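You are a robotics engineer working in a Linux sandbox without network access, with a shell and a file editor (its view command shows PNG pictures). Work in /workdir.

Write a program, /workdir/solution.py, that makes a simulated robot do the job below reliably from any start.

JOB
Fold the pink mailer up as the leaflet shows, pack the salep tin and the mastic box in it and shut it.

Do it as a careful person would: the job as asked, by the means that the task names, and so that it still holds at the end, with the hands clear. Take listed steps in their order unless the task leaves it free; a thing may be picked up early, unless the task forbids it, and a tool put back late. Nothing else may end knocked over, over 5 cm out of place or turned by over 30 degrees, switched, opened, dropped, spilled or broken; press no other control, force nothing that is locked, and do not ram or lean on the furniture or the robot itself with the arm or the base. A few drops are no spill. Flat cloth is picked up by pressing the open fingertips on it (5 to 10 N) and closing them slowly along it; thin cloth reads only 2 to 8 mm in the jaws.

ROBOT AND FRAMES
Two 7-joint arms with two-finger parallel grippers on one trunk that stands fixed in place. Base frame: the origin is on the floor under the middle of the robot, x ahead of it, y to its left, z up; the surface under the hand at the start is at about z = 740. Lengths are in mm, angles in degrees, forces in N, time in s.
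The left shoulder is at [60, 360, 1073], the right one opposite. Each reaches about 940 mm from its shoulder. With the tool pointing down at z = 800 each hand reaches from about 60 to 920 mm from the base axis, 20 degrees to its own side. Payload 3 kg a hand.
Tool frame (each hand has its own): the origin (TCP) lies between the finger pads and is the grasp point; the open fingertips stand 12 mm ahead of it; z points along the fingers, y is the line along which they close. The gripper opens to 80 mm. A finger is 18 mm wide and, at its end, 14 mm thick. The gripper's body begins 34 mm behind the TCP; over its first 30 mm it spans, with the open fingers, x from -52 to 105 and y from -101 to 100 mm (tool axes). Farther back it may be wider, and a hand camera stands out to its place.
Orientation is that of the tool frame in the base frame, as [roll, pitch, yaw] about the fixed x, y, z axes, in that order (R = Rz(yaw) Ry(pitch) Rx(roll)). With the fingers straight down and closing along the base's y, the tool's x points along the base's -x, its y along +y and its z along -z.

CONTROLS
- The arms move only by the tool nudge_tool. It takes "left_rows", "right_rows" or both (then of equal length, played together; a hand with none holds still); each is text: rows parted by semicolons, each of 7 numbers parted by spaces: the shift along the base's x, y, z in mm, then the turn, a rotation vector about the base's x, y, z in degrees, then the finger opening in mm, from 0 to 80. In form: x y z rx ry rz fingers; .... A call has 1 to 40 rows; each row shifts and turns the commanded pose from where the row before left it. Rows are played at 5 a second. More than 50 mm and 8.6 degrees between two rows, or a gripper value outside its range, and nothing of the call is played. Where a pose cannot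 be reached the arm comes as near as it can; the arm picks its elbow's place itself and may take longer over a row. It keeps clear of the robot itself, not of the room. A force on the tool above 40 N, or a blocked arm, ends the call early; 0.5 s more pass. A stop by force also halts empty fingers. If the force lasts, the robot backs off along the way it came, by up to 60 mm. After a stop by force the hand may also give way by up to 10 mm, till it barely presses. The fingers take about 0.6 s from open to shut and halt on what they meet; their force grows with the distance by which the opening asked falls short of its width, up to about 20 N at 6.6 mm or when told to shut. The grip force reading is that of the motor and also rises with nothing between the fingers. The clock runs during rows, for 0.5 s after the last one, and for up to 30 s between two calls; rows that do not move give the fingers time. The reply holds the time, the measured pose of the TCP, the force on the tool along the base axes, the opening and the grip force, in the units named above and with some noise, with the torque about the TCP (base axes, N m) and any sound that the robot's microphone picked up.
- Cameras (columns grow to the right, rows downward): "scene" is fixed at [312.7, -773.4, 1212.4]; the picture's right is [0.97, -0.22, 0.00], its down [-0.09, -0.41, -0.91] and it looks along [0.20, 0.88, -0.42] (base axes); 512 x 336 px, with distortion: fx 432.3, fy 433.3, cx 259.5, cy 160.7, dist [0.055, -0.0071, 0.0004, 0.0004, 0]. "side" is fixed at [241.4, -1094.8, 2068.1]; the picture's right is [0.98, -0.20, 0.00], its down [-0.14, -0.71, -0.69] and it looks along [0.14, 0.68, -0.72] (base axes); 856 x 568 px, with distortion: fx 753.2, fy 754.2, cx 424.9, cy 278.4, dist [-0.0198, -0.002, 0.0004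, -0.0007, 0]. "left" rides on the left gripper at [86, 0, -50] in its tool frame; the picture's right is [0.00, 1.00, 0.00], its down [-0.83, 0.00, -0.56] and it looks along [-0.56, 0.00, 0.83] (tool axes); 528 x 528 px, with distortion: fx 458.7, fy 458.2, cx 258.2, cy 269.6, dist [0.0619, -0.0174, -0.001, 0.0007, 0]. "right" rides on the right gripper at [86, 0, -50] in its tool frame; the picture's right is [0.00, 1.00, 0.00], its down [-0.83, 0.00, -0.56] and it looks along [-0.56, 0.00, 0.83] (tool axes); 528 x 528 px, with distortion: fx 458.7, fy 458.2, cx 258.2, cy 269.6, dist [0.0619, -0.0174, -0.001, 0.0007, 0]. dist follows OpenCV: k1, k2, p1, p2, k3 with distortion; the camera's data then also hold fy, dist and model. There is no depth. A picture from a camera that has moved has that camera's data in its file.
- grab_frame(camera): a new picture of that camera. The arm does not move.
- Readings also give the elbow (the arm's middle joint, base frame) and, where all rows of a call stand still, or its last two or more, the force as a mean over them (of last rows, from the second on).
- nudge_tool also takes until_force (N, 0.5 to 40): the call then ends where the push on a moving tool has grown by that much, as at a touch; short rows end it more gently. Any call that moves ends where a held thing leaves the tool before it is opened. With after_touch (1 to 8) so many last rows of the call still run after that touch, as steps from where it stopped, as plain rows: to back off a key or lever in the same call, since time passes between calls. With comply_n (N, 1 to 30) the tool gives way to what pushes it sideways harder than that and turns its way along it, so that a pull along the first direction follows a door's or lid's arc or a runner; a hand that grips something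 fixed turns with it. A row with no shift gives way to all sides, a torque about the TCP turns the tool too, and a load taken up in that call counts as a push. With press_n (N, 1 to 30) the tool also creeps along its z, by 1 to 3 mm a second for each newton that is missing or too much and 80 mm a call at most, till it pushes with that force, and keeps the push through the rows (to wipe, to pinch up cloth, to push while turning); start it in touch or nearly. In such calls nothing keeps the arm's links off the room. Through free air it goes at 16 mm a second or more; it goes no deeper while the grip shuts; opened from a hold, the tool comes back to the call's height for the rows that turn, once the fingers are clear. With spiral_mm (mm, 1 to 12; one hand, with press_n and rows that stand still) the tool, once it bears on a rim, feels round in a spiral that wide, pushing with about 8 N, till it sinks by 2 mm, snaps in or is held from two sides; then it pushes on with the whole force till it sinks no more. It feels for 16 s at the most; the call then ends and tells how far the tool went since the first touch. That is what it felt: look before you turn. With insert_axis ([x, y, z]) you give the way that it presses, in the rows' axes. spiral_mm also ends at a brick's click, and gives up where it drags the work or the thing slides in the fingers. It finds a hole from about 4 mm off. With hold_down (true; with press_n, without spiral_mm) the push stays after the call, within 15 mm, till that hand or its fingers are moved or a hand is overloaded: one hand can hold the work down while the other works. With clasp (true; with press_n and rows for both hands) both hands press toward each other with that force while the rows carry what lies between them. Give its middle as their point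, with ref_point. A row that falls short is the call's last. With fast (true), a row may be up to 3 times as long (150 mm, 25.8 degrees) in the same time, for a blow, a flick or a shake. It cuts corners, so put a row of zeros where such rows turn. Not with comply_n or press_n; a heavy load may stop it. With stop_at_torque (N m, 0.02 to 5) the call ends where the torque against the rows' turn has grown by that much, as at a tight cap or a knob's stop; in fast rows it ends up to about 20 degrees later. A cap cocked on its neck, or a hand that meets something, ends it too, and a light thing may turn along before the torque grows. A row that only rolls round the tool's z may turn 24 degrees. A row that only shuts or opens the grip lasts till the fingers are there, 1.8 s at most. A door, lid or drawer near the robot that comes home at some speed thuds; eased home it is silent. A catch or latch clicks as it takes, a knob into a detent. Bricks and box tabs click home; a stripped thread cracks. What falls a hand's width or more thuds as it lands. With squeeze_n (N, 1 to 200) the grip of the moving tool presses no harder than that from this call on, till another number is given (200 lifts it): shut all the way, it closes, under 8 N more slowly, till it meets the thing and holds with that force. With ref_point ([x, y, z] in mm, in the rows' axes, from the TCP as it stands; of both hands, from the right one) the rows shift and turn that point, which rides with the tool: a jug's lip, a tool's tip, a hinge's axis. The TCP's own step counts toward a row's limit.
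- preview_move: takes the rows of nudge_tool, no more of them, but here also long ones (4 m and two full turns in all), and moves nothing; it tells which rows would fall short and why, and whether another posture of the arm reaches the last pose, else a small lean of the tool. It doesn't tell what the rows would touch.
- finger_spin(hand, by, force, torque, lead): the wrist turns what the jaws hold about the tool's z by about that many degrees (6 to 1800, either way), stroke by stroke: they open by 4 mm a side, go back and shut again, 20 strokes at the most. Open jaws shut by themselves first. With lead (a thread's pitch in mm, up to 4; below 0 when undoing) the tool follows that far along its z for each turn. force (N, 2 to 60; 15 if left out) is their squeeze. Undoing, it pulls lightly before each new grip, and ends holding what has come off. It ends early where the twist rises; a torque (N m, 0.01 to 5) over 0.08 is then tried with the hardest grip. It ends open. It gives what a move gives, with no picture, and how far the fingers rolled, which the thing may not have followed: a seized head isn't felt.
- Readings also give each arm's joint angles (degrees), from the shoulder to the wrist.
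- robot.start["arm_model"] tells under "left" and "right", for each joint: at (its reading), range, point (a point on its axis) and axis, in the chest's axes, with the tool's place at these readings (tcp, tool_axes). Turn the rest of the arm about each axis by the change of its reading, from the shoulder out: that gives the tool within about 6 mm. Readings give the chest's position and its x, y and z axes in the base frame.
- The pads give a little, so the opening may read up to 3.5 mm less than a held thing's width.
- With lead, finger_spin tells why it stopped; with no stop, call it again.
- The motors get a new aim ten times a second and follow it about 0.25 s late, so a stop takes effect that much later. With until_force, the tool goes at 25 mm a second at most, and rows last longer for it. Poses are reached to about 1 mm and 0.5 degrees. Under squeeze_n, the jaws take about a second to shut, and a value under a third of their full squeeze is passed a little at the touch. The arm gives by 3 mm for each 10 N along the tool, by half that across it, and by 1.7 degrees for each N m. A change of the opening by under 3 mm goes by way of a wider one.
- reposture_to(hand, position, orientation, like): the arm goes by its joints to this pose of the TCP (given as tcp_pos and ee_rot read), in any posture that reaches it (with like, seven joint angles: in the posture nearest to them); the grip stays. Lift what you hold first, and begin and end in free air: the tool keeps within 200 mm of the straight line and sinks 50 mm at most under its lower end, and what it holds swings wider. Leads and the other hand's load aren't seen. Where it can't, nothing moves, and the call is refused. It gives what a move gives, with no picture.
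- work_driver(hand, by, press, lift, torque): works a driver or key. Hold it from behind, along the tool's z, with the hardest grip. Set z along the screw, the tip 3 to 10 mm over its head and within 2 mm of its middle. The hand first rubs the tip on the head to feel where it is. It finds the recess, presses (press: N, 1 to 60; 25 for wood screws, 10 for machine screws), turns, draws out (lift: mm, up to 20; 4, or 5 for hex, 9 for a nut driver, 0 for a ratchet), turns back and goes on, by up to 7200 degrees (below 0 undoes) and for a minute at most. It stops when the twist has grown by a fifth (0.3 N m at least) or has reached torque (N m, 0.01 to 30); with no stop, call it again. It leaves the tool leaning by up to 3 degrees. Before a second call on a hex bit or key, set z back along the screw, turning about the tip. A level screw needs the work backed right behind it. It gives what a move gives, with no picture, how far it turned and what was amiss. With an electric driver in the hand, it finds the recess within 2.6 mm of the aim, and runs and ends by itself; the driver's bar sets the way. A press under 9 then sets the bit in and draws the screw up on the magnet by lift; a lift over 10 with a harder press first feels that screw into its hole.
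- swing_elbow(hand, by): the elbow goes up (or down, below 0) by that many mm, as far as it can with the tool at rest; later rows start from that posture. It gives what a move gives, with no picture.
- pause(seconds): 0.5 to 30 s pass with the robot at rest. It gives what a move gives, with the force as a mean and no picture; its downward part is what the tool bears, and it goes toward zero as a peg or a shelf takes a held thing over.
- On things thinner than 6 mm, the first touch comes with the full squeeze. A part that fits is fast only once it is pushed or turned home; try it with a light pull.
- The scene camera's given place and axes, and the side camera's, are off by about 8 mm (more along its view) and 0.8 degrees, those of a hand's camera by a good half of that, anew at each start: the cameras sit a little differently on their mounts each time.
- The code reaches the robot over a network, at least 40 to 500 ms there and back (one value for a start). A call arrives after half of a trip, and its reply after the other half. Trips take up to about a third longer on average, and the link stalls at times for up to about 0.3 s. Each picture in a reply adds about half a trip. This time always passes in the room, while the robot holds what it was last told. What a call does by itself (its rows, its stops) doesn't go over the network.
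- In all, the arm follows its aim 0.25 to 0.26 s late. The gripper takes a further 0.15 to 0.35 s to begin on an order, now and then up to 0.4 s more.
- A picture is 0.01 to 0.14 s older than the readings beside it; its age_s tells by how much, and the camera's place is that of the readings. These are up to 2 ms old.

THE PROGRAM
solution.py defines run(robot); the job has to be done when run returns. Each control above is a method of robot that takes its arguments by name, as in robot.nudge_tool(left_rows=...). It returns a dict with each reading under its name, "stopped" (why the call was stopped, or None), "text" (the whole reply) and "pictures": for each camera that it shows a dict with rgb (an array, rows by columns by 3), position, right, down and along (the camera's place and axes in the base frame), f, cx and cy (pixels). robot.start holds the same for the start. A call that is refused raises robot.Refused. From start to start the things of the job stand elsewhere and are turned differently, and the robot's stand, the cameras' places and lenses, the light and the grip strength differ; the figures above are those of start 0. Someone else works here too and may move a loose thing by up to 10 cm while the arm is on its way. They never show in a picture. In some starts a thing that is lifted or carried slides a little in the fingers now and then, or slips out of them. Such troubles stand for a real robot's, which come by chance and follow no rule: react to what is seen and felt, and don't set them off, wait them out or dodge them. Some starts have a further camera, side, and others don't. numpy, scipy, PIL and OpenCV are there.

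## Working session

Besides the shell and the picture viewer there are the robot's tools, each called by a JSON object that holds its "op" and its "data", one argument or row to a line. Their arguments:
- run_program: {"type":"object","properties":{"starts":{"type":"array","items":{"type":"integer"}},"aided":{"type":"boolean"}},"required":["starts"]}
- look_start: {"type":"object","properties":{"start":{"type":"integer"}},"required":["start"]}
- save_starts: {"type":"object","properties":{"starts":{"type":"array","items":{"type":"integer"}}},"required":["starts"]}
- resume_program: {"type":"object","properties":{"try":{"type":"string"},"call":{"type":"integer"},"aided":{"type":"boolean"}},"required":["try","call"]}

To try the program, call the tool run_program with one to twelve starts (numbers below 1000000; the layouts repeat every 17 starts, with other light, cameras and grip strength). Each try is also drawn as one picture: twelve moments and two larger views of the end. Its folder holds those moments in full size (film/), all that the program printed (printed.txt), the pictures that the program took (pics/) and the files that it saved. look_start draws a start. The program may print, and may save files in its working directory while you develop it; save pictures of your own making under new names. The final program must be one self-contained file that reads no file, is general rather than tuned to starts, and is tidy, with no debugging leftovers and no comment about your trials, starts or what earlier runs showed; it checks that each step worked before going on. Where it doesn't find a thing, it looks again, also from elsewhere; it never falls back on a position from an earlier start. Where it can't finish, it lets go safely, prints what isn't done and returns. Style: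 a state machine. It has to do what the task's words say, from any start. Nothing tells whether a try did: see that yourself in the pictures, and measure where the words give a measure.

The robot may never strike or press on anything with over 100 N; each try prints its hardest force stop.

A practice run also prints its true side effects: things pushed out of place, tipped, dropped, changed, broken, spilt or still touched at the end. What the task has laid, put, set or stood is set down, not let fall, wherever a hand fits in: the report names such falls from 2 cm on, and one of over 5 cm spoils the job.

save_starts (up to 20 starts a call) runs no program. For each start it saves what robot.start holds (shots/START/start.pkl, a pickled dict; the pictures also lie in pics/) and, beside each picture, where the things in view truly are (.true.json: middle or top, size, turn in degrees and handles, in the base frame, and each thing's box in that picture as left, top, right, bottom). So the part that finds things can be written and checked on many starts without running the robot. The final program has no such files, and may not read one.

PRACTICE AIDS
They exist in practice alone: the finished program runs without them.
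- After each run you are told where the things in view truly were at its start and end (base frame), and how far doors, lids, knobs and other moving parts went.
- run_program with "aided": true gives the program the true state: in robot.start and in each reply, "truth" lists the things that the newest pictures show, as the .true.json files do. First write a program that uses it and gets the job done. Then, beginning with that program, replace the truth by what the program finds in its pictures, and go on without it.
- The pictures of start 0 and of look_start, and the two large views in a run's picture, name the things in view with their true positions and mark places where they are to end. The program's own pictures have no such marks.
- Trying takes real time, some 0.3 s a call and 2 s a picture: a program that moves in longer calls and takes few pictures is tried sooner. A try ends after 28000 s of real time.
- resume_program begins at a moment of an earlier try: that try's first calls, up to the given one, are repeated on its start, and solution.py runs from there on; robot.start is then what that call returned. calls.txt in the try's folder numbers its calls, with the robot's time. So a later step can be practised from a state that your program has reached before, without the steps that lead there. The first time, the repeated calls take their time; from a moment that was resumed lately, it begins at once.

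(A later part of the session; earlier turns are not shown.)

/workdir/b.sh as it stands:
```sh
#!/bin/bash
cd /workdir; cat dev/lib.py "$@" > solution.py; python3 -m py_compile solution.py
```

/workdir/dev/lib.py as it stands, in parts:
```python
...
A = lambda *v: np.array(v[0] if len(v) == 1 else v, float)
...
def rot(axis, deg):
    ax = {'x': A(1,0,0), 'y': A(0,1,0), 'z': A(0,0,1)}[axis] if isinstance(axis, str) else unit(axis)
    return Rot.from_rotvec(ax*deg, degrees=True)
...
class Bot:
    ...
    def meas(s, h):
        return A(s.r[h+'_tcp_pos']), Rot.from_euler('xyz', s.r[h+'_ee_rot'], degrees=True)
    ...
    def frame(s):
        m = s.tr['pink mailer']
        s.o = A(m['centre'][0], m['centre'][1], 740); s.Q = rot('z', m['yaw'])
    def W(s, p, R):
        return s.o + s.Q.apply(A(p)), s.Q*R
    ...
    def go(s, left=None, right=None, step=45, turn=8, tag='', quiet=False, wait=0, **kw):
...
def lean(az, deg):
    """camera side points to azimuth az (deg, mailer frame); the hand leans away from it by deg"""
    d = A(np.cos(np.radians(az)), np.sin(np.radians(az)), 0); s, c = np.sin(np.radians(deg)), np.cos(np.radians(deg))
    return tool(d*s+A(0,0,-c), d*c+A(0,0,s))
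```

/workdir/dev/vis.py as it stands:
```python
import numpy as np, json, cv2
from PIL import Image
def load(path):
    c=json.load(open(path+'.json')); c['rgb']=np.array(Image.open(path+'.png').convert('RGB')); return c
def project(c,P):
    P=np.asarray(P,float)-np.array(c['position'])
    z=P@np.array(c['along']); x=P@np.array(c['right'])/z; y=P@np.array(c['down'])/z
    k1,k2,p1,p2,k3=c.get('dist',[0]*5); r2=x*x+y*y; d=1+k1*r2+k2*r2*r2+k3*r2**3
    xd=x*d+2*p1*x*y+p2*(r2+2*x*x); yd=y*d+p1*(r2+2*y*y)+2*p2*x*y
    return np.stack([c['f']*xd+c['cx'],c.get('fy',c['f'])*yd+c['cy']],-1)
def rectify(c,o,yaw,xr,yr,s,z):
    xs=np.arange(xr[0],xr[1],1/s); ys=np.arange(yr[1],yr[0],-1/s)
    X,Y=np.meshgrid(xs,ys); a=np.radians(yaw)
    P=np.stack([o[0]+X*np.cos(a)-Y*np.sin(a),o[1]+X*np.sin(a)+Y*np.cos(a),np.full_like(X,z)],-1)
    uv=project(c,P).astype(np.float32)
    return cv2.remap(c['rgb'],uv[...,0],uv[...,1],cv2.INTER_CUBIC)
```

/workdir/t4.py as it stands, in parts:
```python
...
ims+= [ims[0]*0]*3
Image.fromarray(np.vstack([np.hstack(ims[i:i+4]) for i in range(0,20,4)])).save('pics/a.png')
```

```bash
cd /workdir; cat > t5.py <<'EOF'
import sys; sys.path.insert(0,'dev')
from vis import *
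from PIL import Image
import os
ims=[]
for s in range(17):
    p='shots/%d/pics/000_side'%s
    if not os.path.exists(p+'.png'): print('no side',s); continue
    c=load(p)
    im=rectify(c,(0,0),-90,(-750,750),(-100,1050),0.27,740).copy()
    for x in range(0,1000,100): cv2.line(im,(0,int((1050-x)*.27)),(6,int((1050-x)*.27)),(0,255,0)); cv2.putText(im,str(x),(8,int((1050-x)*.27)+4),0,.3,(0,255,0))
    cv2.putText(im,str(s),(360,20),0,.6,(0,255,255),2)
    ims.append(im)
while len(ims)%4: ims.append(ims[0]*0)
Image.fromarray(np.vstack([np.hstack(ims[i:i+4]) for i in range(0,len(ims),4)])).save('pics/a.png')
EOF
python3 t5.py
```

```text
(no output)
```

View /workdir/pics/a.png

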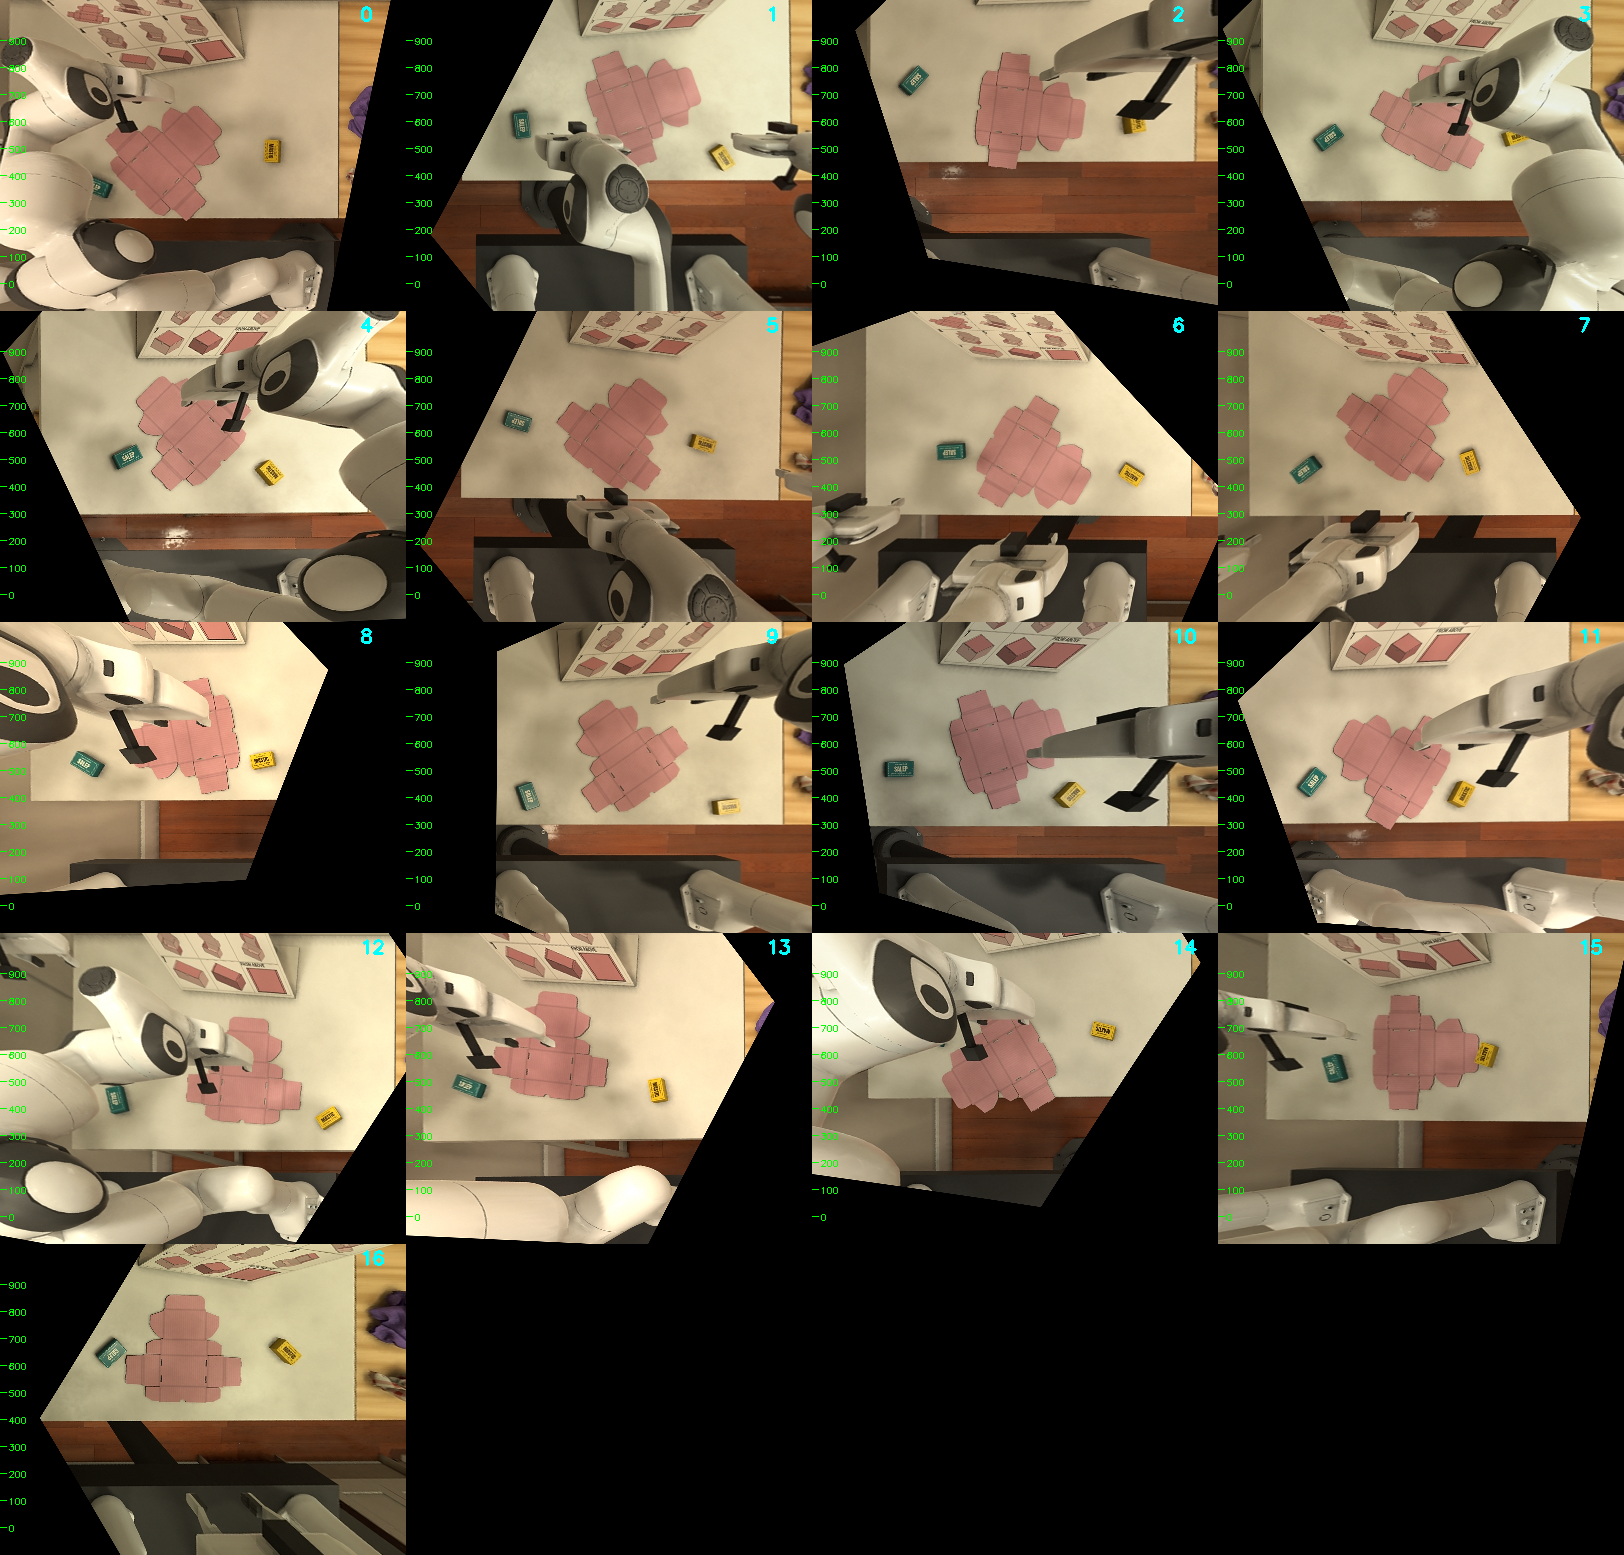

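```bash
cd /workdir; cat > dev/e8.py <<'EOF'
import time
def run(robot):
    t0=time.time()
    b = Bot(robot); b.frame(); W = b.W
    EDGE = 450
    RH = lean(-90, 35); RV = lean(-90, 0); RP = lean(90, 40)
    X = 70; h='left'
    loc = lambda: b.Q.inv().apply(b.meas(h)[0]-b.o)
    b.go(right=[W([0,30,120],RV)+(80,), W([0,30,19],RV)], quiet=True)
    b.go(right=[b.cmd['right']]*4, press_n=5, tag='press')
    z = b.meas('right')[0][2]-740
    b.o = A(EDGE+50, 30, 740); b.Q = rot('z',180)
    b.go(right=[W([0,30,z],RV)], press_n=5, step=15, turn=4, tag='drag')
    b.go(right=[W([0,30,60],RV)], tag='up')
    b.frame()
    b.go(right=[W([-14,18,60],RH)+(70,), W([-14,18,22],RH)], left=[W([X,-150,120],RP)+(0,), W([X,-150,18],RP)], quiet=True)
    b.go(right=[b.cmd['right']]*5, press_n=12, hold_down=True, insert_axis=[0,0,-1], tag='hold')
    def C(th, r=46):   # finger's upper front edge at radius r behind the panel
        t = np.radians(th); c = A(X, -56.6-r*np.cos(t)-1.5*np.sin(t), 1.5+r*np.sin(t)-1.5*np.cos(t))
        return W(c-RP.apply([9,0,12.4]), RP)
    b.go(left=[C(-20,75), C(-25)], step=20, tag='under')
    for a in (15,30,45,60,75,90):
        b.go(left=[C(a-10),C(a-5),C(a)], tag='%d'%a, wait=2)
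    b.go(left=[C(70),C(45)], step=15, tag='back')
    for th,w in ((105,0),(120,0),(120,30),(130,0)):
        b.go(left=[C(t) for t in np.arange(th-40,th+1,10)], step=12, tag='to %d'%th, wait=min(w,30))
        b.go(left=[C(th-25),C(th-50)], step=12, tag='back')
    b.go(left=[b.cmd[h]], wait=25, tag='later')
    print(time.time()-t0)
EOF
./b.sh dev/e8.py
```

```text
(no output)
```

{"op": "run_program", "data": {
  "starts": [2],
  "aided": true
}}

```text
start 2: the program ran to its end; ended at 58 s after 23 calls; force stops 2, the hardest at 46 N; side effects: parcel is still touched; picture: runs/015_start2/film.png
truly, at the start (base frame, mm): pink mailer middle [635.0, 32.0, 741.0], turned 173.0 degrees; salep tin middle [743.0, 387.0, 748.0], turned 138.0 degrees; pink mailer inside top [635.0, 29.0, 743.0], turned 173.0 degrees; mastic box middle [591.0, -413.0, 748.0], turned -172.0 degrees; pink mailer tuck flap middle [605.0, -215.0, 741.0], turned to -0.0 degrees (shut 90.0, open 0.0); pink mailer lid middle [615.0, -136.0, 741.0], turned to -0.0 degrees (shut 90.0, open 0.0); pink mailer left lid wing middle [712.0, -149.0, 741.0], turned to 0.0 degrees (shut 90.0, open 0.0); pink mailer right lid wing middle [517.0, -125.0, 741.0], turned to 0.0 degrees (shut 90.0, open 0.0); pink mailer back wall middle [625.0, -53.0, 741.0], turned to -0.0 degrees (shut 90.0, open 0.0); pink mailer left back ear middle [734.0, -64.0, 741.0], turned to 0.0 degrees (shut 90.0, open 0.0); pink mailer right back ear middle [516.0, -38.0, 741.0], turned to 0.0 degrees (shut 90.0, open 0.0); pink mailer right front ear middle [536.0, 129.0, 741.0], turned to -0.0 degrees (shut 90.0, open 0.0); pink mailer front wall middle [645.0, 117.0, 741.0], turned to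 0.0 degrees (shut 90.0, open 0.0); pink mailer left outer wall middle [752.0, 18.0, 741.0], turned to -0.0 degrees (shut 90.0, open 0.0); pink mailer left wall top middle [784.0, 14.0, 741.0], turned to 0.0 degrees (shut 90.0, open 0.0); pink mailer right outer wall middle [518.0, 47.0, 741.0], turned to -0.0 degrees (shut 90.0, open 0.0)
truly, at the end (base frame, mm): pink mailer middle [590.0, 35.0, 741.0], turned 175.0 degrees; salep tin middle [743.0, 387.0, 748.0], turned 138.0 degrees; pink mailer inside top [590.0, 31.0, 743.0], turned 175.0 degrees; mastic box middle [591.0, -413.0, 748.0], turned -172.0 degrees; pink mailer right front ear middle [488.0, 128.0, 742.0], turned to 0.0 degrees (shut 90.0, open 0.0); pink mailer back wall middle [583.0, -51.0, 741.0], turned to -0.0 degrees (shut 90.0, open 0.0); pink mailer front wall middle [597.0, 120.0, 742.0], turned to 0.2 degrees (shut 90.0, open 0.0); pink mailer left outer wall middle [707.0, 25.0, 741.0], turned to -0.0 degrees (shut 90.0, open 0.0); pink mailer right outer wall middle [473.0, 45.0, 742.0], turned to 0.1 degrees (shut 90.0, open 0.0); pink mailer left back ear middle [692.0, -59.0, 742.0], turned to 0.2 degrees (shut 90.0, open 0.0); pink mailer right wall top middle [441.0, 48.0, 742.0], turned to 0.2 degrees (shut 90.0, open 0.0); pink mailer left wall top middle [739.0, 22.0, 741.0], turned to 0.0 degrees (shut 90.0, open 0.0); pink mailer left front ear middle [707.0, 109.0, 742.0], turned to -0.0 degrees (shut 90.0, open 0.0); pink mailer right back ear middle [473.0, -40.0, 742.0], turned to 0.1 degrees (shut 90.0, open 0.0); pink mailer right inner wall middle [409.0, 51.0, 742.0], turned to -0.0 degrees (shut 90.0, open 0.0); pink mailer lid middle [575.0, -134.0, 741.0], turned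 to -0.0 degrees (shut 90.0, open 0.0)
truly, parts that move: pink mailer tuck flap turns from 90 (shut) to 0 (open) degrees: -0 at the start, -0 to -0 on the way, -0 at the end; pink mailer lid turns from 90 (shut) to 0 (open) degrees: -0 at the start, -0 to -0 on the way, -0 at the end; pink mailer left lid wing turns from 90 (shut) to 0 (open) degrees: 0 at the start, 0 to 0 on the way, 0 at the end; pink mailer right lid wing turns from 90 (shut) to 0 (open) degrees: 0 at the start, 0 to 0.1 on the way, 0.1 at the end; pink mailer back wall turns from 90 (shut) to 0 (open) degrees: -0 at the start, -0 to -0 on the way, -0 at the end; pink mailer left back ear turns from 90 (shut) to 0 (open) degrees: 0 at the start, 0 to 0.2 on the way, 0.2 at the end; pink mailer right back ear turns from 90 (shut) to 0 (open) degrees: 0 at the start, 0 to 0.1 on the way, 0.1 at the end; pink mailer right front ear turns from 90 (shut) to 0 (open) degrees: -0 at the start, -0 to -0 on the way, 0 at the end
a0.1 f[-1.5 -0.2 5.8] g79.5 |  | m [589, 34, 742] y175 t0 
#4 up t=9.9 r p[-1.0 30.0 58.4] e[-1.0 -0.0 -1.6] a0.1 f[-0.3 -0.4 0.1] g79.9 |  | m [589, 34, 742] y175 t0 
#6 hold t=15.9 r p[-14.2 17.3 17.8] e[-0.2 -0.7 -4.2] a0.1 f[3.8 1.6 11.6] g70.3 |  | m [589, 34, 741] y175 t0 
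#7 under t=17.4 l p[68.0 -149.8 15.1] e[-2.0 -37.3 30.7] a0.3 f[1.2 -0.6 3.6] g0.7 |  | m [590, 34, 741] y175 t0 stopped in row 3 (left hand): the force on the tool passed its limit at 46 N (the readings are from after the stop); the commanded pose is now the mea
#8 15 t=18.6 l p[67.7 -145.1 15.2] e[-2.3 -28.8 -0.5] a0.3 f[1.1 1.1 1.4] g0.0 |  | m [590, 34, 741] y175 t0 stopped in row 2 (left hand): the force on the tool passed its limit at 40 N (the readings are from after the stop); the commanded pose is now the mea
#9 30 t=20.7 l p[70.0 -112.3 26.2] e[-0.0 -0.3 -0.7] a0.3 f[0.2 0.5 -0.7] g0.0 |  | m [590, 34, 741] y175 t0 
#10 45 t=22.7 l p[70.4 -106.4 37.0] e[0.4 -1.3 0.3] a0.3 f[0.3 -0.2 0.8] g0.0 |  | m [590, 34, 741] y175 t0 
#11 60 t=24.6 l p[69.6 -96.3 43.8] e[-0.4 -0.5 -0.5] a0.3 f[-0.7 0.6 -0.2] g0.0 |  | m [590, 34, 741] y175 t0 
#12 75 t=26.6 l p[69.8 -85.5 49.4] e[-0.2 -0.7 0.1] a0.3 f[-0.3 -0.3 0.4] g0.0 |  | m [590, 34, 741] y175 t0 
#13 90 t=28.5 l p[69.1 -72.8 50.6] e[-0.9 0.2 -0.6] a0.3 f[0.2 0.2 -0.2] g0.0 |  | m [590, 35, 741] y175 t0 
#14 back t=30.3 l p[70.1 -103.5 37.2] e[0.1 1.6 0.5] a0.3 f[0.0 -0.2 0.1] g0.0 |  | m [590, 35, 741] y175 t0 
#15 to 105 t=32.4 l p[69.6 -61.2 49.3] e[-0.4 -0.2 -0.7] a0.4 f[0.9 -0.2 -0.5] g0.0 |  | m [590, 35, 741] y175 t0 
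#16 back t=34.2 l p[69.0 -98.3 41.7] e[-1.0 0.8 -0.3] a0.3 f[-0.2 0.6 -0.2] g0.0 |  | m [590, 35, 741] y175 t0 
#17 to 120 t=36.4 l p[69.3 -50.7 45.3] e[-0.7 -0.9 -0.5] a0.3 f[-0.2 -0.4 0.7] g0.0 |  | m [590, 35, 741] y175 t0 
#18 back t=38.2 l p[69.8 -89.7 48.7] e[-0.2 -1.1 0.8] a0.3 f[0.6 0.3 0.0] g0.0 |  | m [590, 35, 741] y175 t0 
#19 to 120 t=46.2 l p[70.7 -50.5 45.9] e[0.7 -0.8 0.1] a0.3 f[-0.1 0.2 -0.6] g0.0 |  | m [590, 35, 741] y175 t0 
#20 back t=48.1 l p[70.1 -90.7 48.7] e[0.1 -2.1 0.8] a0.3 f[-0.7 -0.1 -0.5] g0.0 |  | m [590, 35, 741] y175 t0 
#21 to 130 t=50.4 l p[68.9 -44.1 41.8] e[-1.1 -1.0 0.4] a0.3 f[-0.7 -0.3 -0.3] g0.0 |  | m [590, 35, 741] y175 t0 
#22 back t=52.1 l p[69.5 -82.5 50.0] e[-0.5 -1.5 -0.3] a0.3 f[-0.3 -0.2 -0.1] g0.0 |  | m [590, 35, 741] y175 t0 
#23 later t=58.2 l p[69.4 -82.5 50.0] e[-0.6 -1.5 -0.3] a0.3 f[0.4 -0.4 0.0] g0.0 |  | m [590, 35, 741] y175 t0 
78.86919522285461
```

```bash
cd /workdir; head -5 runs/015_start2/printed.txt; head -8 runs/015_start2/calls.txt | cut -c1-400
```

```text
#2 press t=5.8 r p[1.0 30.4 15.1] e[1.0 0.4 -3.9] a0.1 f[2.5 2.1 7.8] g80.0 |  | m [635, 33, 741] y173 t0 
#3 drag t=8.5 r p[0.3 29.7 15.1] e[0.3 -0.3 0.0] a0.1 f[-1.5 -0.2 5.8] g79.5 |  | m [589, 34, 742] y175 t0 
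#4 up t=9.9 r p[-1.0 30.0 58.4] e[-1.0 -0.0 -1.6] a0.1 f[-0.3 -0.4 0.1] g79.9 |  | m [589, 34, 742] y175 t0 
#6 hold t=15.9 r p[-14.2 17.3 17.8] e[-0.2 -0.7 -4.2] a0.1 f[3.8 1.6 11.6] g70.3 |  | m [589, 34, 741] y175 t0 
#7 under t=17.4 l p[68.0 -149.8 15.1] e[-2.0 -37.3 30.7] a0.3 f[1.2 -0.6 3.6] g0.7 |  | m [590, 34, 741] y175 t0 stopped in row 3 (left hand): the force on the tool passed its limit at 46 N (the readings are from after the stop); the commanded pose is now the mea
1 4.0 s nudge_tool
2 5.8 s nudge_tool
3 8.5 s nudge_tool
4 9.9 s nudge_tool
5 13.9 s nudge_tool
6 15.9 s nudge_tool
7 17.4 s nudge_tool
8 18.6 s nudge_tool
```

```bash
cd /workdir; ls dev; for i in 1 2 3 4 5; do echo "== e$i"; head -c 1500 dev/e$i.py; done; grep -h "" runs/00[3-9]*/printed.txt | cut -c1-170 | head -80
```

```text
e1.py
e2.py
e3.py
e4.py
e5.py
e6.py
e7.py
e8.py
lib.py
model.py
vis.py
== e1
def run(robot):
    b = Bot(robot)
    # right hand points to +y (level), left camera looks down on it
    Rr = tool([0,1,-1],[-1,0,0])
    b.go(right=[([520,-20,880], Rr, 30)], left=[cam_pose([520,90,960],[0,-1,-1],[1,0,0])])
    b.pic('left')
    b.go(right=[([520,-20,880], tool([0,1,-0.3],[-1,0,0]), 30)], left=[cam_pose([520,10,980],[0,-0.3,-1],[1,0,0])])
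    b.pic('left')
    b.go(right=[([520,-60,880], tool([0,1,-0.3],[-1,0,0]), 30)], left=[cam_pose([520,150,1050],[0,-0.3,-1],[1,0,0])])
    b.go(right=[([520,-20,880], tool([0,1,-0.3],[0,0,-1]), 30)])
    b.go(left=[cam_pose([520,10,980],[0,-0.3,-1],[1,0,0])])
    b.pic('left')
    b.go(right=[([520,-20,880], tool([0,1,-0.3],[0,0,-1]), 0)], wait=4)
    b.pic('left')
    b.pic('right')
    b.pic('side')
== e2
def run(robot):
    b = Bot(robot); b.frame(); W = b.W
    RL = lean(0, 35); RR = lean(180, 30)
    X = 50
    b.go(left=[W([-55,15,120],RL)+(50,)], right=[W([X,-133,120],RR)+(0,)], quiet=True)
    b.go(left=[W([-55,15,22],RL)], right=[W([X,-133,20],RR)], step=25, quiet=True)
    b.go(left=[b.cmd['left']]*8, press_n=22, hold_down=True, insert_axis=[0,0,-1], tag='hold')
    z0 = 16.6
    b.go(right=[W([X,-131,z0],RR)], tag='still')
    ax = b.Q.apply([0,1,0]).tolist()
    b.go(right=[b.cmd['right']]*6, press_n=6, insert_axis=ax, tag='edge')
    y0 = b.Q.inv().apply(b.meas('right')[0]-b.o)[1]
    r = 58; c = 0
    def P(th, c=c):
        t = np.radians(th); return W([X, y0+r-(r-c)*np.cos(t), z0+(r-c)*np.sin(t)], RR)
    def arc(a0, a1, **kw):
        b.cmd['right'] = P(a0)
        b.go(right=[P(t) for t in np.arange(a0+2.5, a1+0.1, 2.5)], tag='th%d'%a1, **kw)
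    for a0,a1 in ((0,10),(10,25),(25,40),(40,55)):
        t = np.radians((a0+a1)/2)
        arc(a0, a1, press_n=6, insert_axis=b.Q.apply([0,np.cos(t),-np.sin(t)]).tolist())
    b.show('L',['left'])
    p = b.Q.inv().apply(b.meas('right')[0]-b.o)
    for y in (-95,-85,-75,-65):
        b.go(right=[W([X,y,p[2]],RR)], step=5, tag='y', wait=2)
    b.go(right=[W([X,-125,p[2]],RR)], step=10, tag='back')
    b.go(right=[b.cmd['right']], wait=12, tag='later')
    for y in (-50,-35):
        b.go(right=[W([X,y,p[2]-8],RR)], step=10, tag='y', wait=2)
        b.go(right=[W([X,-105,p[2]-8],RR)], step=15, tag='back')
== e3
import time
def run(robot):
    t0=time.time()
    b = Bot(robot); b.frame(); W = b.W
    RR = lean(180, 30); X = 50
    p = b.Q.inv().apply(b.meas('right')[0]-b.o); print(p)
    b.go(right=[W([X,p[1]+8,p[2]+1],RR), W([X,p[1]+16,p[2]-2],RR), W([X,-72,58],RR)], step=3, tag='y', wait=1)
    b.go(right=[W([X,-110,58],RR)], step=15, tag='back')
    for y,z in ((-55,58),(-45,55),(-35,50),(-25,40)):
        b.go(right=[W([X,y,z],RR)], step=10, tag='y', wait=1)
        b.go(right=[W([X,y-40,z+5],RR)], step=15, tag='back')
    b.go(right=[b.cmd['right']], wait=20, tag='later')
    print(time.time()-t0)
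== e4
import time
def run(robot):
    t0=time.time()
    b = Bot(robot); b.frame(); W = b.W
    RL = lean(0, 35); RR = lean(180, 30)
    X = 55
    b.go(left=[W([-65,45,120],RL)+(50,), W([-65,45,22],RL)], right=[W([X,-133,120],RR)+(0,), W([X,-133,20],RR)], quiet=True)
    b.go(left=[b.cmd['left']]*5, press_n=16, hold_down=True, insert_axis=[0,0,-1], tag='hold')
    z0 = 16.6
    b.go(right=[W([X,-131,z0],RR)], tag='still')
    ax = b.Q.apply([0,1,0]).tolist()
    b.go(right=[b.cmd['right']]*5, press_n=5, insert_axis=ax, tag='edge')
    y0 = b.Q.inv().apply(b.meas('right')[0]-b.o)[1]
    r = 58; c = 0
    def P(th, c=c):
        t = np.radians(th); return W([X, y0+r-(r-c)*np.cos(t), z0+(r-c)*np.sin(t)], RR)
    def arc(a0, a1, **kw):
        b.cmd['right'] = P(a0)
        b.go(right=[P(t) for t in np.arange(a0+5, a1+0.1, 5)], tag='th%d'%a1, **kw)
    for a0,a1 in ((0,30),(30,65)):
        t = np.radians((a0+a1)/2)
        arc(a0, a1, press_n=5, insert_axis=b.Q.apply([0,np.cos(t),-np.sin(t)]).tolist())
    p,R = b.cmd['right']; b.go(right=[(p+[0,0,8],R)], tag='off'); b.frame()
    def C(th, r=48):   # finger's lower front corner at radius r behind the panel
        t = np.radians(th); return W([X, -56.6-r*np.cos(t)-1.5*np.sin(t)-14, 1.5+r*np.sin(t)-1.5*np.cos(t)+15.2], RR)
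    b.go(right=[W([X,-135,70],RR), W([X,-135,30],RR), W([X,-122,30],RR)], step=20, tag='under')
    b.go(right=[C(t) for t in (25,35,45,55,65,75,85,90)], tag='90')
    b.go(right=[C(45)], step=15, tag='back')
    f== e5
import time
def run(robot):
    t0=time.time()
    b = Bot(robot); b.frame(); W = b.W
    RL = lean(0, 35); RR = lean(180, 30)
    X = 55
    loc = lambda: b.Q.inv().apply(b.meas('right')[0]-b.o)
    b.go(left=[W([-65,45,120],RL)+(50,), W([-65,45,22],RL)], right=[W([X,-133,120],RR)+(0,), W([X,-133,20],RR)], quiet=True)
    b.go(left=[b.cmd['left']]*5, press_n=16, hold_down=True, insert_axis=[0,0,-1], tag='hold')
    r = 58
    def arc(y0, z0, a0, a1, **kw):
        def P(th):
            t = np.radians(th); return W([X, y0+r-r*np.cos(t), z0+r*np.sin(t)], RR)
        b.cmd['right'] = P(a0); t = np.radians((a0+a1)/2)
        b.go(right=[P(t) for t in np.arange(a0+5, a1+0.1, 5)], tag='th%d'%a1, press_n=5, insert_axis=b.Q.apply([0,np.cos(t),-np.sin(t)]).tolist())
    for k in range(4):
        b.frame()
        b.go(right=[W([X,-134,26],RR), W([X,-133,19],RR)], quiet=True)
        if k % 2 == 0:
            b.go(right=[b.cmd['right']]*3+[W([X,y,19],RR) for y in np.arange(-132,-125.9,1.0)], press_n=1.5, insert_axis=[0,0,-1], tag='wipe')
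        else:
            b.go(right=[b.cmd['right']]*3, press_n=1.5, insert_axis=[0,0,-1], tag='down')
            p,R = b.cmd['right']
            b.go(right=[(p+[0,0,0.4*i],R) for i in (1,2,3,3,3,3,2,1,0,-1,-1)], press_n=4, insert_axis=b.Q.apply([0,1,0]).tolist(), tag='side')
        p = loc(); arc(p[1], p[2], 0, 25)
        if k < 3:
            p = loc(); b.go(right=[W([X,p[1]-14,p[2]],RR)], quiet=True)
    arc(p[1], p[2], 25, 65)
    p,R = b.#1  t=2.7 l p[564.4, 22.4, 894.1] e[1.4, -4.2, -2.5] a0.2 f[0.1, -1.2, 0.3] g80.0 ; r p[520.0, -21.0, 878.7] e[0.0, -1.0, -1.3] a0.2 f[0.1, -1.0, 0.1] g29.9 |  | m [585.0
#2 pic left  | m [585.0, 81.0, 741.0] y-91.0 t0
#3  t=4.9 l p[566.2, -12.1, 892.9] e[3.2, 3.7, -1.2] a0.6 f[0.2, 9.9, -0.5] g78.6 ; r p[521.6, -24.7, 879.5] e[1.6, -4.7, -0.5] a0.8 f[-0.4, -9.5, 1.7] g29.9 |  | m [585.
#4 pic left  | m [585.0, 81.0, 741.0] y-91.0 t0
#5  t=7.0 l p[565.7, 122.9, 965.5] e[2.7, -1.3, 1.4] a0.3 f[0.3, -0.4, 0.1] g80.1 ; r p[521.0, -60.6, 877.9] e[1.0, -0.6, -2.1] a0.1 f[-0.3, -0.1, -0.5] g29.9 |  | m [585
#6  t=10.3 r p[519.3, -19.8, 878.8] e[-0.7, 0.2, -1.2] a0.4 f[0.7, -0.1, 0.2] g29.9 |  | m [585.0, 81.0, 741.0] y-91.0 t0 
#7  t=11.9 l p[567.7, -10.4, 899.2] e[4.7, 5.4, 5.1] a0.8 f[-4.0, 19.5, 10.8] g78.3 |  | m [585.0, 81.0, 741.0] y-91.0 t0 
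#8 pic left  | m [585.0, 81.0, 741.0] y-91.0 t0
#9  t=14.7 r p[522.5, -31.6, 874.9] e[2.5, -11.6, -5.1] a2.7 f[2.5, -18.4, -12.1] g0.0 |  | m [585.0, 81.0, 741.0] y-91.0 t0 
#10 pic left  | m [585.0, 81.0, 741.0] y-91.0 t0
#11 pic right  | m [585.0, 81.0, 741.0] y-91.0 t0
#12 pic side  | m [585.0, 81.0, 741.0] y-91.0 t0
left [180. -45. -91.]
right [180.         -29.98494601  89.        ]
#1  t=4.1 l p[-73.9, 30.3, 119.5] e[1.1, 0.3, -0.5] a0.3 f[1.3, 0.4, 0.6] g0.1 ; r p[71.4, -132.6, 121.8] e[1.4, 2.4, 1.8] a0.2 f[-0.2, -0.9, 0.5] g0.3 |  | m [585.0, 81.
#2  t=6.0 l p[-73.9, 31.8, 33.5] e[1.1, 1.8, 3.5] a0.6 f[0.4, 0.7, -0.2] g8.1 ; r p[68.1, -133.1, 24.9] e[-1.9, 1.9, 2.9] a0.2 f[-0.2, 0.2, 0.0] g0.3 | lt=-1 li=1 | m [58
#3 touch L t=7.3 l p[-74.1, 31.8, 33.5] e[0.9, 1.8, 28.5] a0.5 f[0.6, -0.6, 1.1] g0.1 |  | m [585.0, 81.0, 742.0] y-91.0 t0 stops so far: 1, the hardest at 40 N / stopped
#4 still t=8.8 l p[-74.1, 31.8, 33.6] e[0.0, 0.0, 0.1] a0.5 f[-0.5, -0.8, 0.9] g0.1 |  | m [585.0, 81.0, 742.0] y-91.0 t0 stops so far: 1, the hardest at 40 N
#5 press t=10.2 l p[-73.8, 32.1, 32.1] e[0.3, 0.3, 2.6] a1.3 f[0.0, -1.4, 7.0] g0.1 |  | m [585.0, 81.0, 742.0] y-91.0 t0 stops so far: 1, the hardest at 40 N
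#6 still t=11.7 l p[-73.8, 32.2, 32.0] e[0.3, 0.4, 2.5] a1.4 f[0.2, -1.3, 7.6] g0.1 |  | m [585.0, 81.0, 742.0] y-91.0 t0 stops so far: 1, the hardest at 40 N
#7 touch R t=14.5 r p[69.0, -134.8, 12.4] e[-1.0, 0.2, 7.4] a0.2 f[0.4, -0.5, -0.4] g0.3 |  | m [585.0, 81.0, 742.0] y-91.0 t0 stops so far: 1, the hardest at 40 N / stop
#8 still t=15.9 r p[68.9, -134.7, 12.4] e[-0.1, 0.1, 0.0] a0.2 f[-0.9, -0.1, 0.4] g0.3 |  | m [585.0, 81.0, 742.0] y-91.0 t0 stops so far: 1, the hardest at 40 N
#8 L t=15.9 l p[-73.8, 32.2, 32.1] e[0.3, 0.4, 2.6] a1.4 f[0.8, 0.5, 1.0] g0.1 |  | m [585.0, 81.0, 742.0] y-91.0 t0 stops so far: 1, the hardest at 40 N
#9 pic side  | m [585.0, 81.0, 742.0] y-91.0 t0
#1  t=3.2 l p[-69.3, 21.9, 120.1] e[0.7, 1.9, 0.1] a0.2 f[1.4, 0.2, 1.2] g0.1 ; r p[71.1, -132.3, 121.8] e[1.1, 2.7, 1.8] a0.4 f[-0.2, -1.2, 0.8] g0.3 |  | m [585.0, 81.0
#2  t=4.8 l p[-69.6, 22.5, 21.6] e[0.4, 2.5, -0.4] a0.1 f[0.6, 0.4, -0.2] g0.1 ; r p[68.0, -133.5, 21.4] e[-2.0, 1.5, -0.6] a0.3 f[-0.2, -0.3, 0.3] g0.3 |  | m [585.0, 81
#3 hold t=7.3 l p[-69.5, 22.9, 17.7] e[0.5, 2.9, -4.3] a0.1 f[-0.8, -5.3, 14.2] g0.1 |  | m [585.0, 81.0, 741.0] y-91.0 t0 
#4 touch R t=9.4 r p[70.0, -134.5, 15.2] e[-0.0, 0.5, 10.2] a0.3 f[0.0, -0.1, 0.7] g0.3 |  | m [585.0, 81.0, 741.0] y-91.0 t0 stopped in row 6 (right hand): the force on 
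#5 still t=10.9 r p[70.0, -134.4, 15.3] e[-0.0, 0.6, -0.2] a0.3 f[-0.4, 0.6, 0.6] g0.3 |  | m [585.0, 81.0, 741.0] y-91.0 t0 
#5 L t=10.9 l p[-69.5, 23.0, 17.8] e[-0.0, 0.1, 0.1] a0.1 f[-0.1, -4.8, 14.7] g0.1 |  | m [585.0, 81.0, 741.0] y-91.0 t0 
#6 edge t=12.5 r p[70.1, -134.7, 15.2] e[0.1, -14.7, -0.3] a0.3 f[0.7, -0.4, 0.3] g0.3 |  | m [585.0, 81.0, 741.0] y-91.0 t0 stopped in row 4 (right hand): the force on t
#7 pre t=13.7 r p[70.5, -134.2, 15.2] e[0.5, -1.0, -0.3] a0.3 f[0.3, 0.2, 0.4] g6.0 |  | m [585.0, 81.0, 741.0] y-91.0 t0 stops so far: 1, the hardest at 40 N / stopped i
#8 th5 t=15.8 r p[70.3, -132.8, 20.6] e[0.3, 0.2, 0.2] a0.1 f[0.1, 0.6, 0.9] g0.1 |  | m [586.0, 81.0, 741.0] y-91.0 t0 stops so far: 1, the hardest at 40 N
#9 th10 t=17.5 r p[69.9, -131.4, 24.4] e[-0.1, 0.9, -0.9] a0.1 f[-0.7, -0.0, 0.1] g0.1 |  | m [586.0, 81.0, 741.0] y-91.0 t0 stops so far: 1, the hardest at 40 N
#10 th20 t=19.6 r p[69.6, -128.8, 35.2] e[-0.4, 1.0, 0.4] a0.1 f[-0.2, -0.9, 0.4] g0.1 |  | m [586.0, 81.0, 741.0] y-91.0 t0 stops so far: 1, the hardest at 40 N
#11 th30 t=21.6 r p[70.2, -125.6, 44.0] e[0.2, 0.0, 0.2] a0.1 f[-0.3, 0.6, -0.5] g0.1 |  | m [586.0, 81.0, 741.0] y-91.0 t0 stops so far: 1, the hardest at 40 N
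#12 th45 t=24.2 r p[70.3, -116.0, 55.8] e[0.3, 0.7, 0.3] a0.1 f[-0.7, -0.1, 0.2] g0.1 |  | m [587.0, 81.0, 741.0] y-91.0 t0 stops so far: 1, the hardest at 40 N
#13 th60 t=26.6 r p[68.9, -104.4, 64.9] e[-1.1, 0.5, 0.5] a0.1 f[-0.3, -0.1, -0.6] g0.1 |  | m [587.0, 81.0, 741.0] y-91.0 t0 stops so far: 1, the hardest at 40 N
#14 th75 t=29.1 r p[69.2, -89.8, 69.5] e[-0.8, 1.5, -0.6] a0.1 f[-0.5, -0.1, 0.2] g0.1 |  | m [587.0, 81.0, 741.0] y-91.0 t0 stops so far: 1, the hardest at 40 N
#15 th90 t=31.5 r p[69.5, -76.4, 71.5] e[-0.5, 0.3, -0.5] a0.1 f[0.0, -0.5, -0.2] g0.1 |  | m [587.0, 81.0, 741.0] y-91.0 t0 stops so far: 1, the hardest at 40 N
#15 L t=31.5 l p[-69.6, 23.4, 18.1] e[-0.1, 0.5, 0.4] a0.2 f[0.4, 0.4, 0.2] g0.1 |  | m [587.0, 81.0, 741.0] y-91.0 t0 stops so far: 1, the hardest at 40 N
#16 pic side  | m [587.0, 81.0, 741.0] y-91.0 t0
#17 pic left  | m [587.0, 81.0, 741.0] y-91.0 t0
#18 pic right  | m [587.0, 81.0, 741.0] y-91.0 t0
#19 off t=35.9 r p[70.3, -75.2, 112.2] e[0.3, 1.5, 0.2] a0.1 f[0.1, -0.1, 0.6] g0.1 |  | m [587.0, 81.0, 741.0] y-91.0 t0 stops so far: 1, the hardest at 40 N
#20 later t=40.9 r p[70.3, -75.2, 112.2] e[0.3, 1.5, 0.2] a0.1 f[0.2, -0.1, 0.4] g0.1 |  | m [587.0, 81.0, 741.0] y-91.0 t0 stops so far: 1, the hardest at 40 N
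#1  t=3.2 l p[-69.3, 21.9, 120.1] e[0.7, 1.9, 0.1] a0.2 f[1.4, 0.2, 1.2] g0.1 ; r p[71.1, -132.3, 121.8] e[1.1, 2.7, 1.8] a0.4 f[-0.2, -1.2, 0.8] g0.3 |  | m [585.0, 81.0
#2  t=4.8 l p[-69.4, 22.3, 21.7] e[0.6, 2.3, -0.3] a0.1 f[0.6, 0.4, -0.2] g0.1 ; r p[68.0, -133.4, 21.5] e[-2.0, 1.6, -0.5] a0.3 f[-0.1, -0.2, 0.2] g0.3 |  | m [585.0, 81
#3 hold t=7.3 l p[-69.3, 22.8, 17.7] e[0.7, 2.8, -4.3] a0.1 f[-0.8, -5.5, 14.1] g0.1 |  | m [585.0, 81.0, 741.0] y-91.0 t0 
#4 touch R t=9.4 r p[69.5, -134.7, 15.3] e[-0.5, 0.3, 10.3] a0.3 f[0.0, -0.1, 0.7] g0.3 |  | m [585.0, 81.0, 741.0] y-91.0 t0 stopped in row 6 (right hand): the force on 
#5 up t=10.5 r p[70.0, -134.1, 19.5] e[-0.0, 0.9, -0.8] a0.3 f[-0.3, 0.6, 0.5] g0.3 |  | m [585.0, 81.0, 741.0] y-91.0 t0 
#6 still t=11.9 r p[70.4, -135.3, 15.2] e[0.4, -0.3, -1.1] a0.3 f[0.6, 0.8, -0.1] g0.3 |  | m [585.0, 81.0, 741.0] y-91.0 t0 
#6 L t=11.9 l p[-69.3, 23.0, 17.8] e[-0.0, 0.2, 0.1] a0.2 f[-0.8, -4.5, 14.0] g0.1 |  | m [585.0, 81.0, 741.0] y-91.0 t0 
#7 edge t=15.2 r p[70.8, -128.0, 16.4] e[0.8, -8.0, 0.1] a0.3 f[0.7, 0.5, 0.8] g0.3 |  | m [586.0, 81.0, 741.0] y-91.0 t0 stopped in row 12 (right hand): the force on the
#8 pre t=16.6 r p[70.4, -126.7, 16.1] e[0.4, -0.2, -0.2] a0.2 f[0.8, -2.9, -0.4] g0.3 |  | m [586.0, 81.0, 741.0] y-91.0 t0 
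#9 th5 t=18.3 r p[70.4, -125.3, 19.3] e[0.4, 1.0, -1.9] a0.2 f[1.8, -2.3, -0.4] g0.3 | F=3 | m [587.0, 81.0, 741.0] y-91.0 t0 
#10 th10 t=19.9 r p[69.5, -124.7, 25.9] e[-0.5, 0.9, -0.2] a0.3 f[0.3, 0.6, -0.2] g0.3 |  | m [587.0, 81.0, 741.0] y-91.0 t0 
#11 th20 t=22.0 r p[70.2, -122.6, 35.3] e[0.2, 0.5, -0.3] a0.3 f[0.1, -0.1, 0.7] g0.3 |  | m [587.0, 81.0, 741.0] y-91.0 t0 
#12 th30 t=24.0 r p[70.2, -118.8, 44.6] e[0.2, 0.1, 0.1] a0.3 f[0.1, 0.3, 0.3] g0.3 |  | m [587.0, 81.0, 741.0] y-91.0 t0 
#13 th45 t=26.4 r p[68.9, -109.0, 56.0] e[-1.1, 0.9, -0.3] a0.3 f[-0.6, -0.5, 0.4] g0.3 |  | m [587.0, 81.0, 741.0] y-91.0 t0 
#14 th60 t=28.9 r p[69.6, -96.5, 64.6] e[-0.4, 1.7, -0.6] a0.3 f[0.0, -0.4, -0.2] g0.3 |  | m [587.0, 81.0, 741.0] y-91.0 t0 
#15 th75 t=31.3 r p[69.6, -84.1, 69.4] e[-0.4, 0.5, -1.5] a0.3 f[-0.1, 0.2, -0.5] g0.3 |  | m [587.0, 81.0, 741.0] y-91.0 t0 
#16 th90 t=33.8 r p[68.5, -68.7, 72.9] e[-1.5, 1.3, 0.1] a0.3 f[-0.3, 0.1, -0.7] g0.3 |  | m [587.0, 81.0, 741.0] y-91.0 t0 
#16 L t=33.8 l p[-69.3, 24.3, 17.9] e[-0.0, 1.5, 0.2] a0.4 f[1.0, -0.3, 17.0] g0.1 |  | m [587.0, 81.0, 741.0] y-91.0 t0 
#17 pic right  | m [587.0, 81.0, 741.0] y-91.0 t0
#18 off t=37.1 r p[68.5, -69.0, 113.6] e[-1.5, 1.0, 0.8] a0.3 f[-0.7, -0.1, 1.0] g0.3 |  | m [587.0, 81.0, 741.0] y-91.0 t0 
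#19 later t=42.2 r p[68.5, -68.9, 113.5] e[-1.5, 1.1, 0.7] a0.3 f[0.8, 0.7, -0.1] g0.3 |  | m [587.0, 81.0, 741.0] y-91.0 t0 
#1  t=3.2 l p[-69.3 22.2 119.3] e[0.7 2.2 -0.7] a0.1 f[1.1 0.4 0.7] g0.1 ; r p[70.7 -132.4 121.8] e[0.7 2.6 1.8] a0.2 f[-0.2 -0.8 0.4] g0.3 |  | m [585, 81, 741] y-91 t0 
#2  t=5.0 l p[-69.3 22.3 21.0] e[0.7 2.3 -1.0] a0.2 f[0.6 0.6 -0.6] g0.1 ; r p[67.9 -133.1 22.1] e[-2.1 1.9 0.1] a0.2 f[-0.2 -0.1 0.1] g0.3 |  | m [585, 81, 741] y-91 t0 
#3 hold t=7.4 l p[-69.1 22.8 17.6] e[0.9 2.8 -4.4] a0.3 f[0.2 -6.5 23.7] g0.1 |  | m [585, 81, 741] y-91 t0 
#4 touch R t=9.5 r p[69.8 -135.0 15.6] e[-0.2 -0.0 10.6] a0.2 f[-0.8 0.8 0.1] g0.3 |  | m [585, 81, 741] y-91 t0 stopped in row 6 (right hand): the force on the tool chan
#5 up t=10.6 r p[70.3 -134.5 19.5] e[0.3 0.5 -1.1] a0.2 f[-0.2 -0.1 -0.6] g0.3 |  | m [585, 81, 741] y-91 t0 
#6 still t=12.0 r p[70.4 -134.8 15.7] e[0.4 0.2 -0.9] a0.2 f[0.6 0.8 -0.1] g0.3 |  | m [585, 81, 741] y-91 t0 
#6 L t=12.0 l p[-69.1 23.0 17.7] e[-0.0 0.2 0.1] a0.3 f[0.1 -4.7 20.8] g0.1 |  | m [585, 81, 741] y-91 t0 
#7 edge t=15.3 r p[70.5 -127.9 16.6] e[0.5 -7.9 0.0] a0.2 f[-0.1 -0.4 -0.3] g0.3 |  | m [586, 81, 741] y-91 t0 stopped in row 12 (right hand): the force on the tool chang
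#8 pre t=16.7 r p[71.4 -123.9 15.7] e[1.4 -1.0 -0.9] a0.3 f[4.1 -4.1 1.8] g0.3 |  | m [588, 81, 741] y-90 t0 
#9 th5 t=18.4 r p[71.7 -123.3 18.1] e[1.7 -0.6 -3.1] a0.4 f[3.6 -5.7 -0.4] g0.3 | F=2 | m [588, 81, 741] y-90 t0 
#10 th10 t=20.0 r p[71.2 -122.4 23.5] e[1.2 -0.3 -2.3] a0.4 f[3.6 -4.8 -2.2] g0.3 | F=8 | m [588, 81, 741] y-90 t0 
#11 th20 t=22.0 r p[70.5 -118.3 34.2] e[0.5 1.4 -0.5] a0.2 f[-0.5 0.5 0.0] g0.3 |  | m [589, 81, 741] y-90 t0 
#12 th30 t=24.1 r p[69.5 -115.5 43.3] e[-0.5 0.3 0.2] a0.2 f[-0.0 0.8 -0.4] g0.3 |  | m [589, 81, 741] y-90 t0 
```

```bash
cd /workdir; cat > dev/e9.py <<'EOF'
import time
def run(robot):
    t0=time.time()
    b = Bot(robot); b.frame(); W = b.W
    RV = lean(-90, 0); LV = lean(90, 0)
    h='right'
    def slide(p0, d, N, v, tag, g=80, R=RV, z=15):
        b.go(right=[W([*p0,z+25],R)+(g,), W([*p0,z+3],R)], quiet=True)
        b.go(right=[b.cmd[h]]*4, press_n=N, insert_axis=[0,0,-1], quiet=True)
        p,R = b.cmd[h]
        b.go(right=[(p+b.Q.apply([*d,0]),R)], press_n=N, insert_axis=[0,0,-1], step=v/5, tag=tag)
        p,R = b.cmd[h]; b.go(right=[(p+[0,0,25],R)], quiet=True)
    b.go(right=[W([-160,170,120],RV)], quiet=True)
    slide((-160,170),(0,40),15,20,'table',z=12.4)
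    for N,v in ((5,10),(15,10),(15,50),(25,25)):
        b.frame(); print(b.o)
        slide((0,30),(-30 if N==15 else 30,0),N,v,'drag %d %d'%(N,v))
    b.frame(); print(b.o)
    slide((0,30),(30,0),15,25,'lean',R=lean(-90,30),z=18)
    b.frame()
    LH = lean(90,35)
    b.go(right=[W([0,150,60],RV)], quiet=True)
    b.go(left=[W([0,-50,120],LH)+(70,), W([0,-50,22],LH)], quiet=True)
    b.go(left=[b.cmd['left']]*5, press_n=28, hold_down=True, insert_axis=[0,0,-1], tag='hold')
    slide((0,150),(0,40),12,20,'card')
    b.go(left=[W([0,-50,60],LH)], quiet=True)
    print(time.time()-t0)
EOF
./b.sh dev/e9.py
```

```text
(no output)
```

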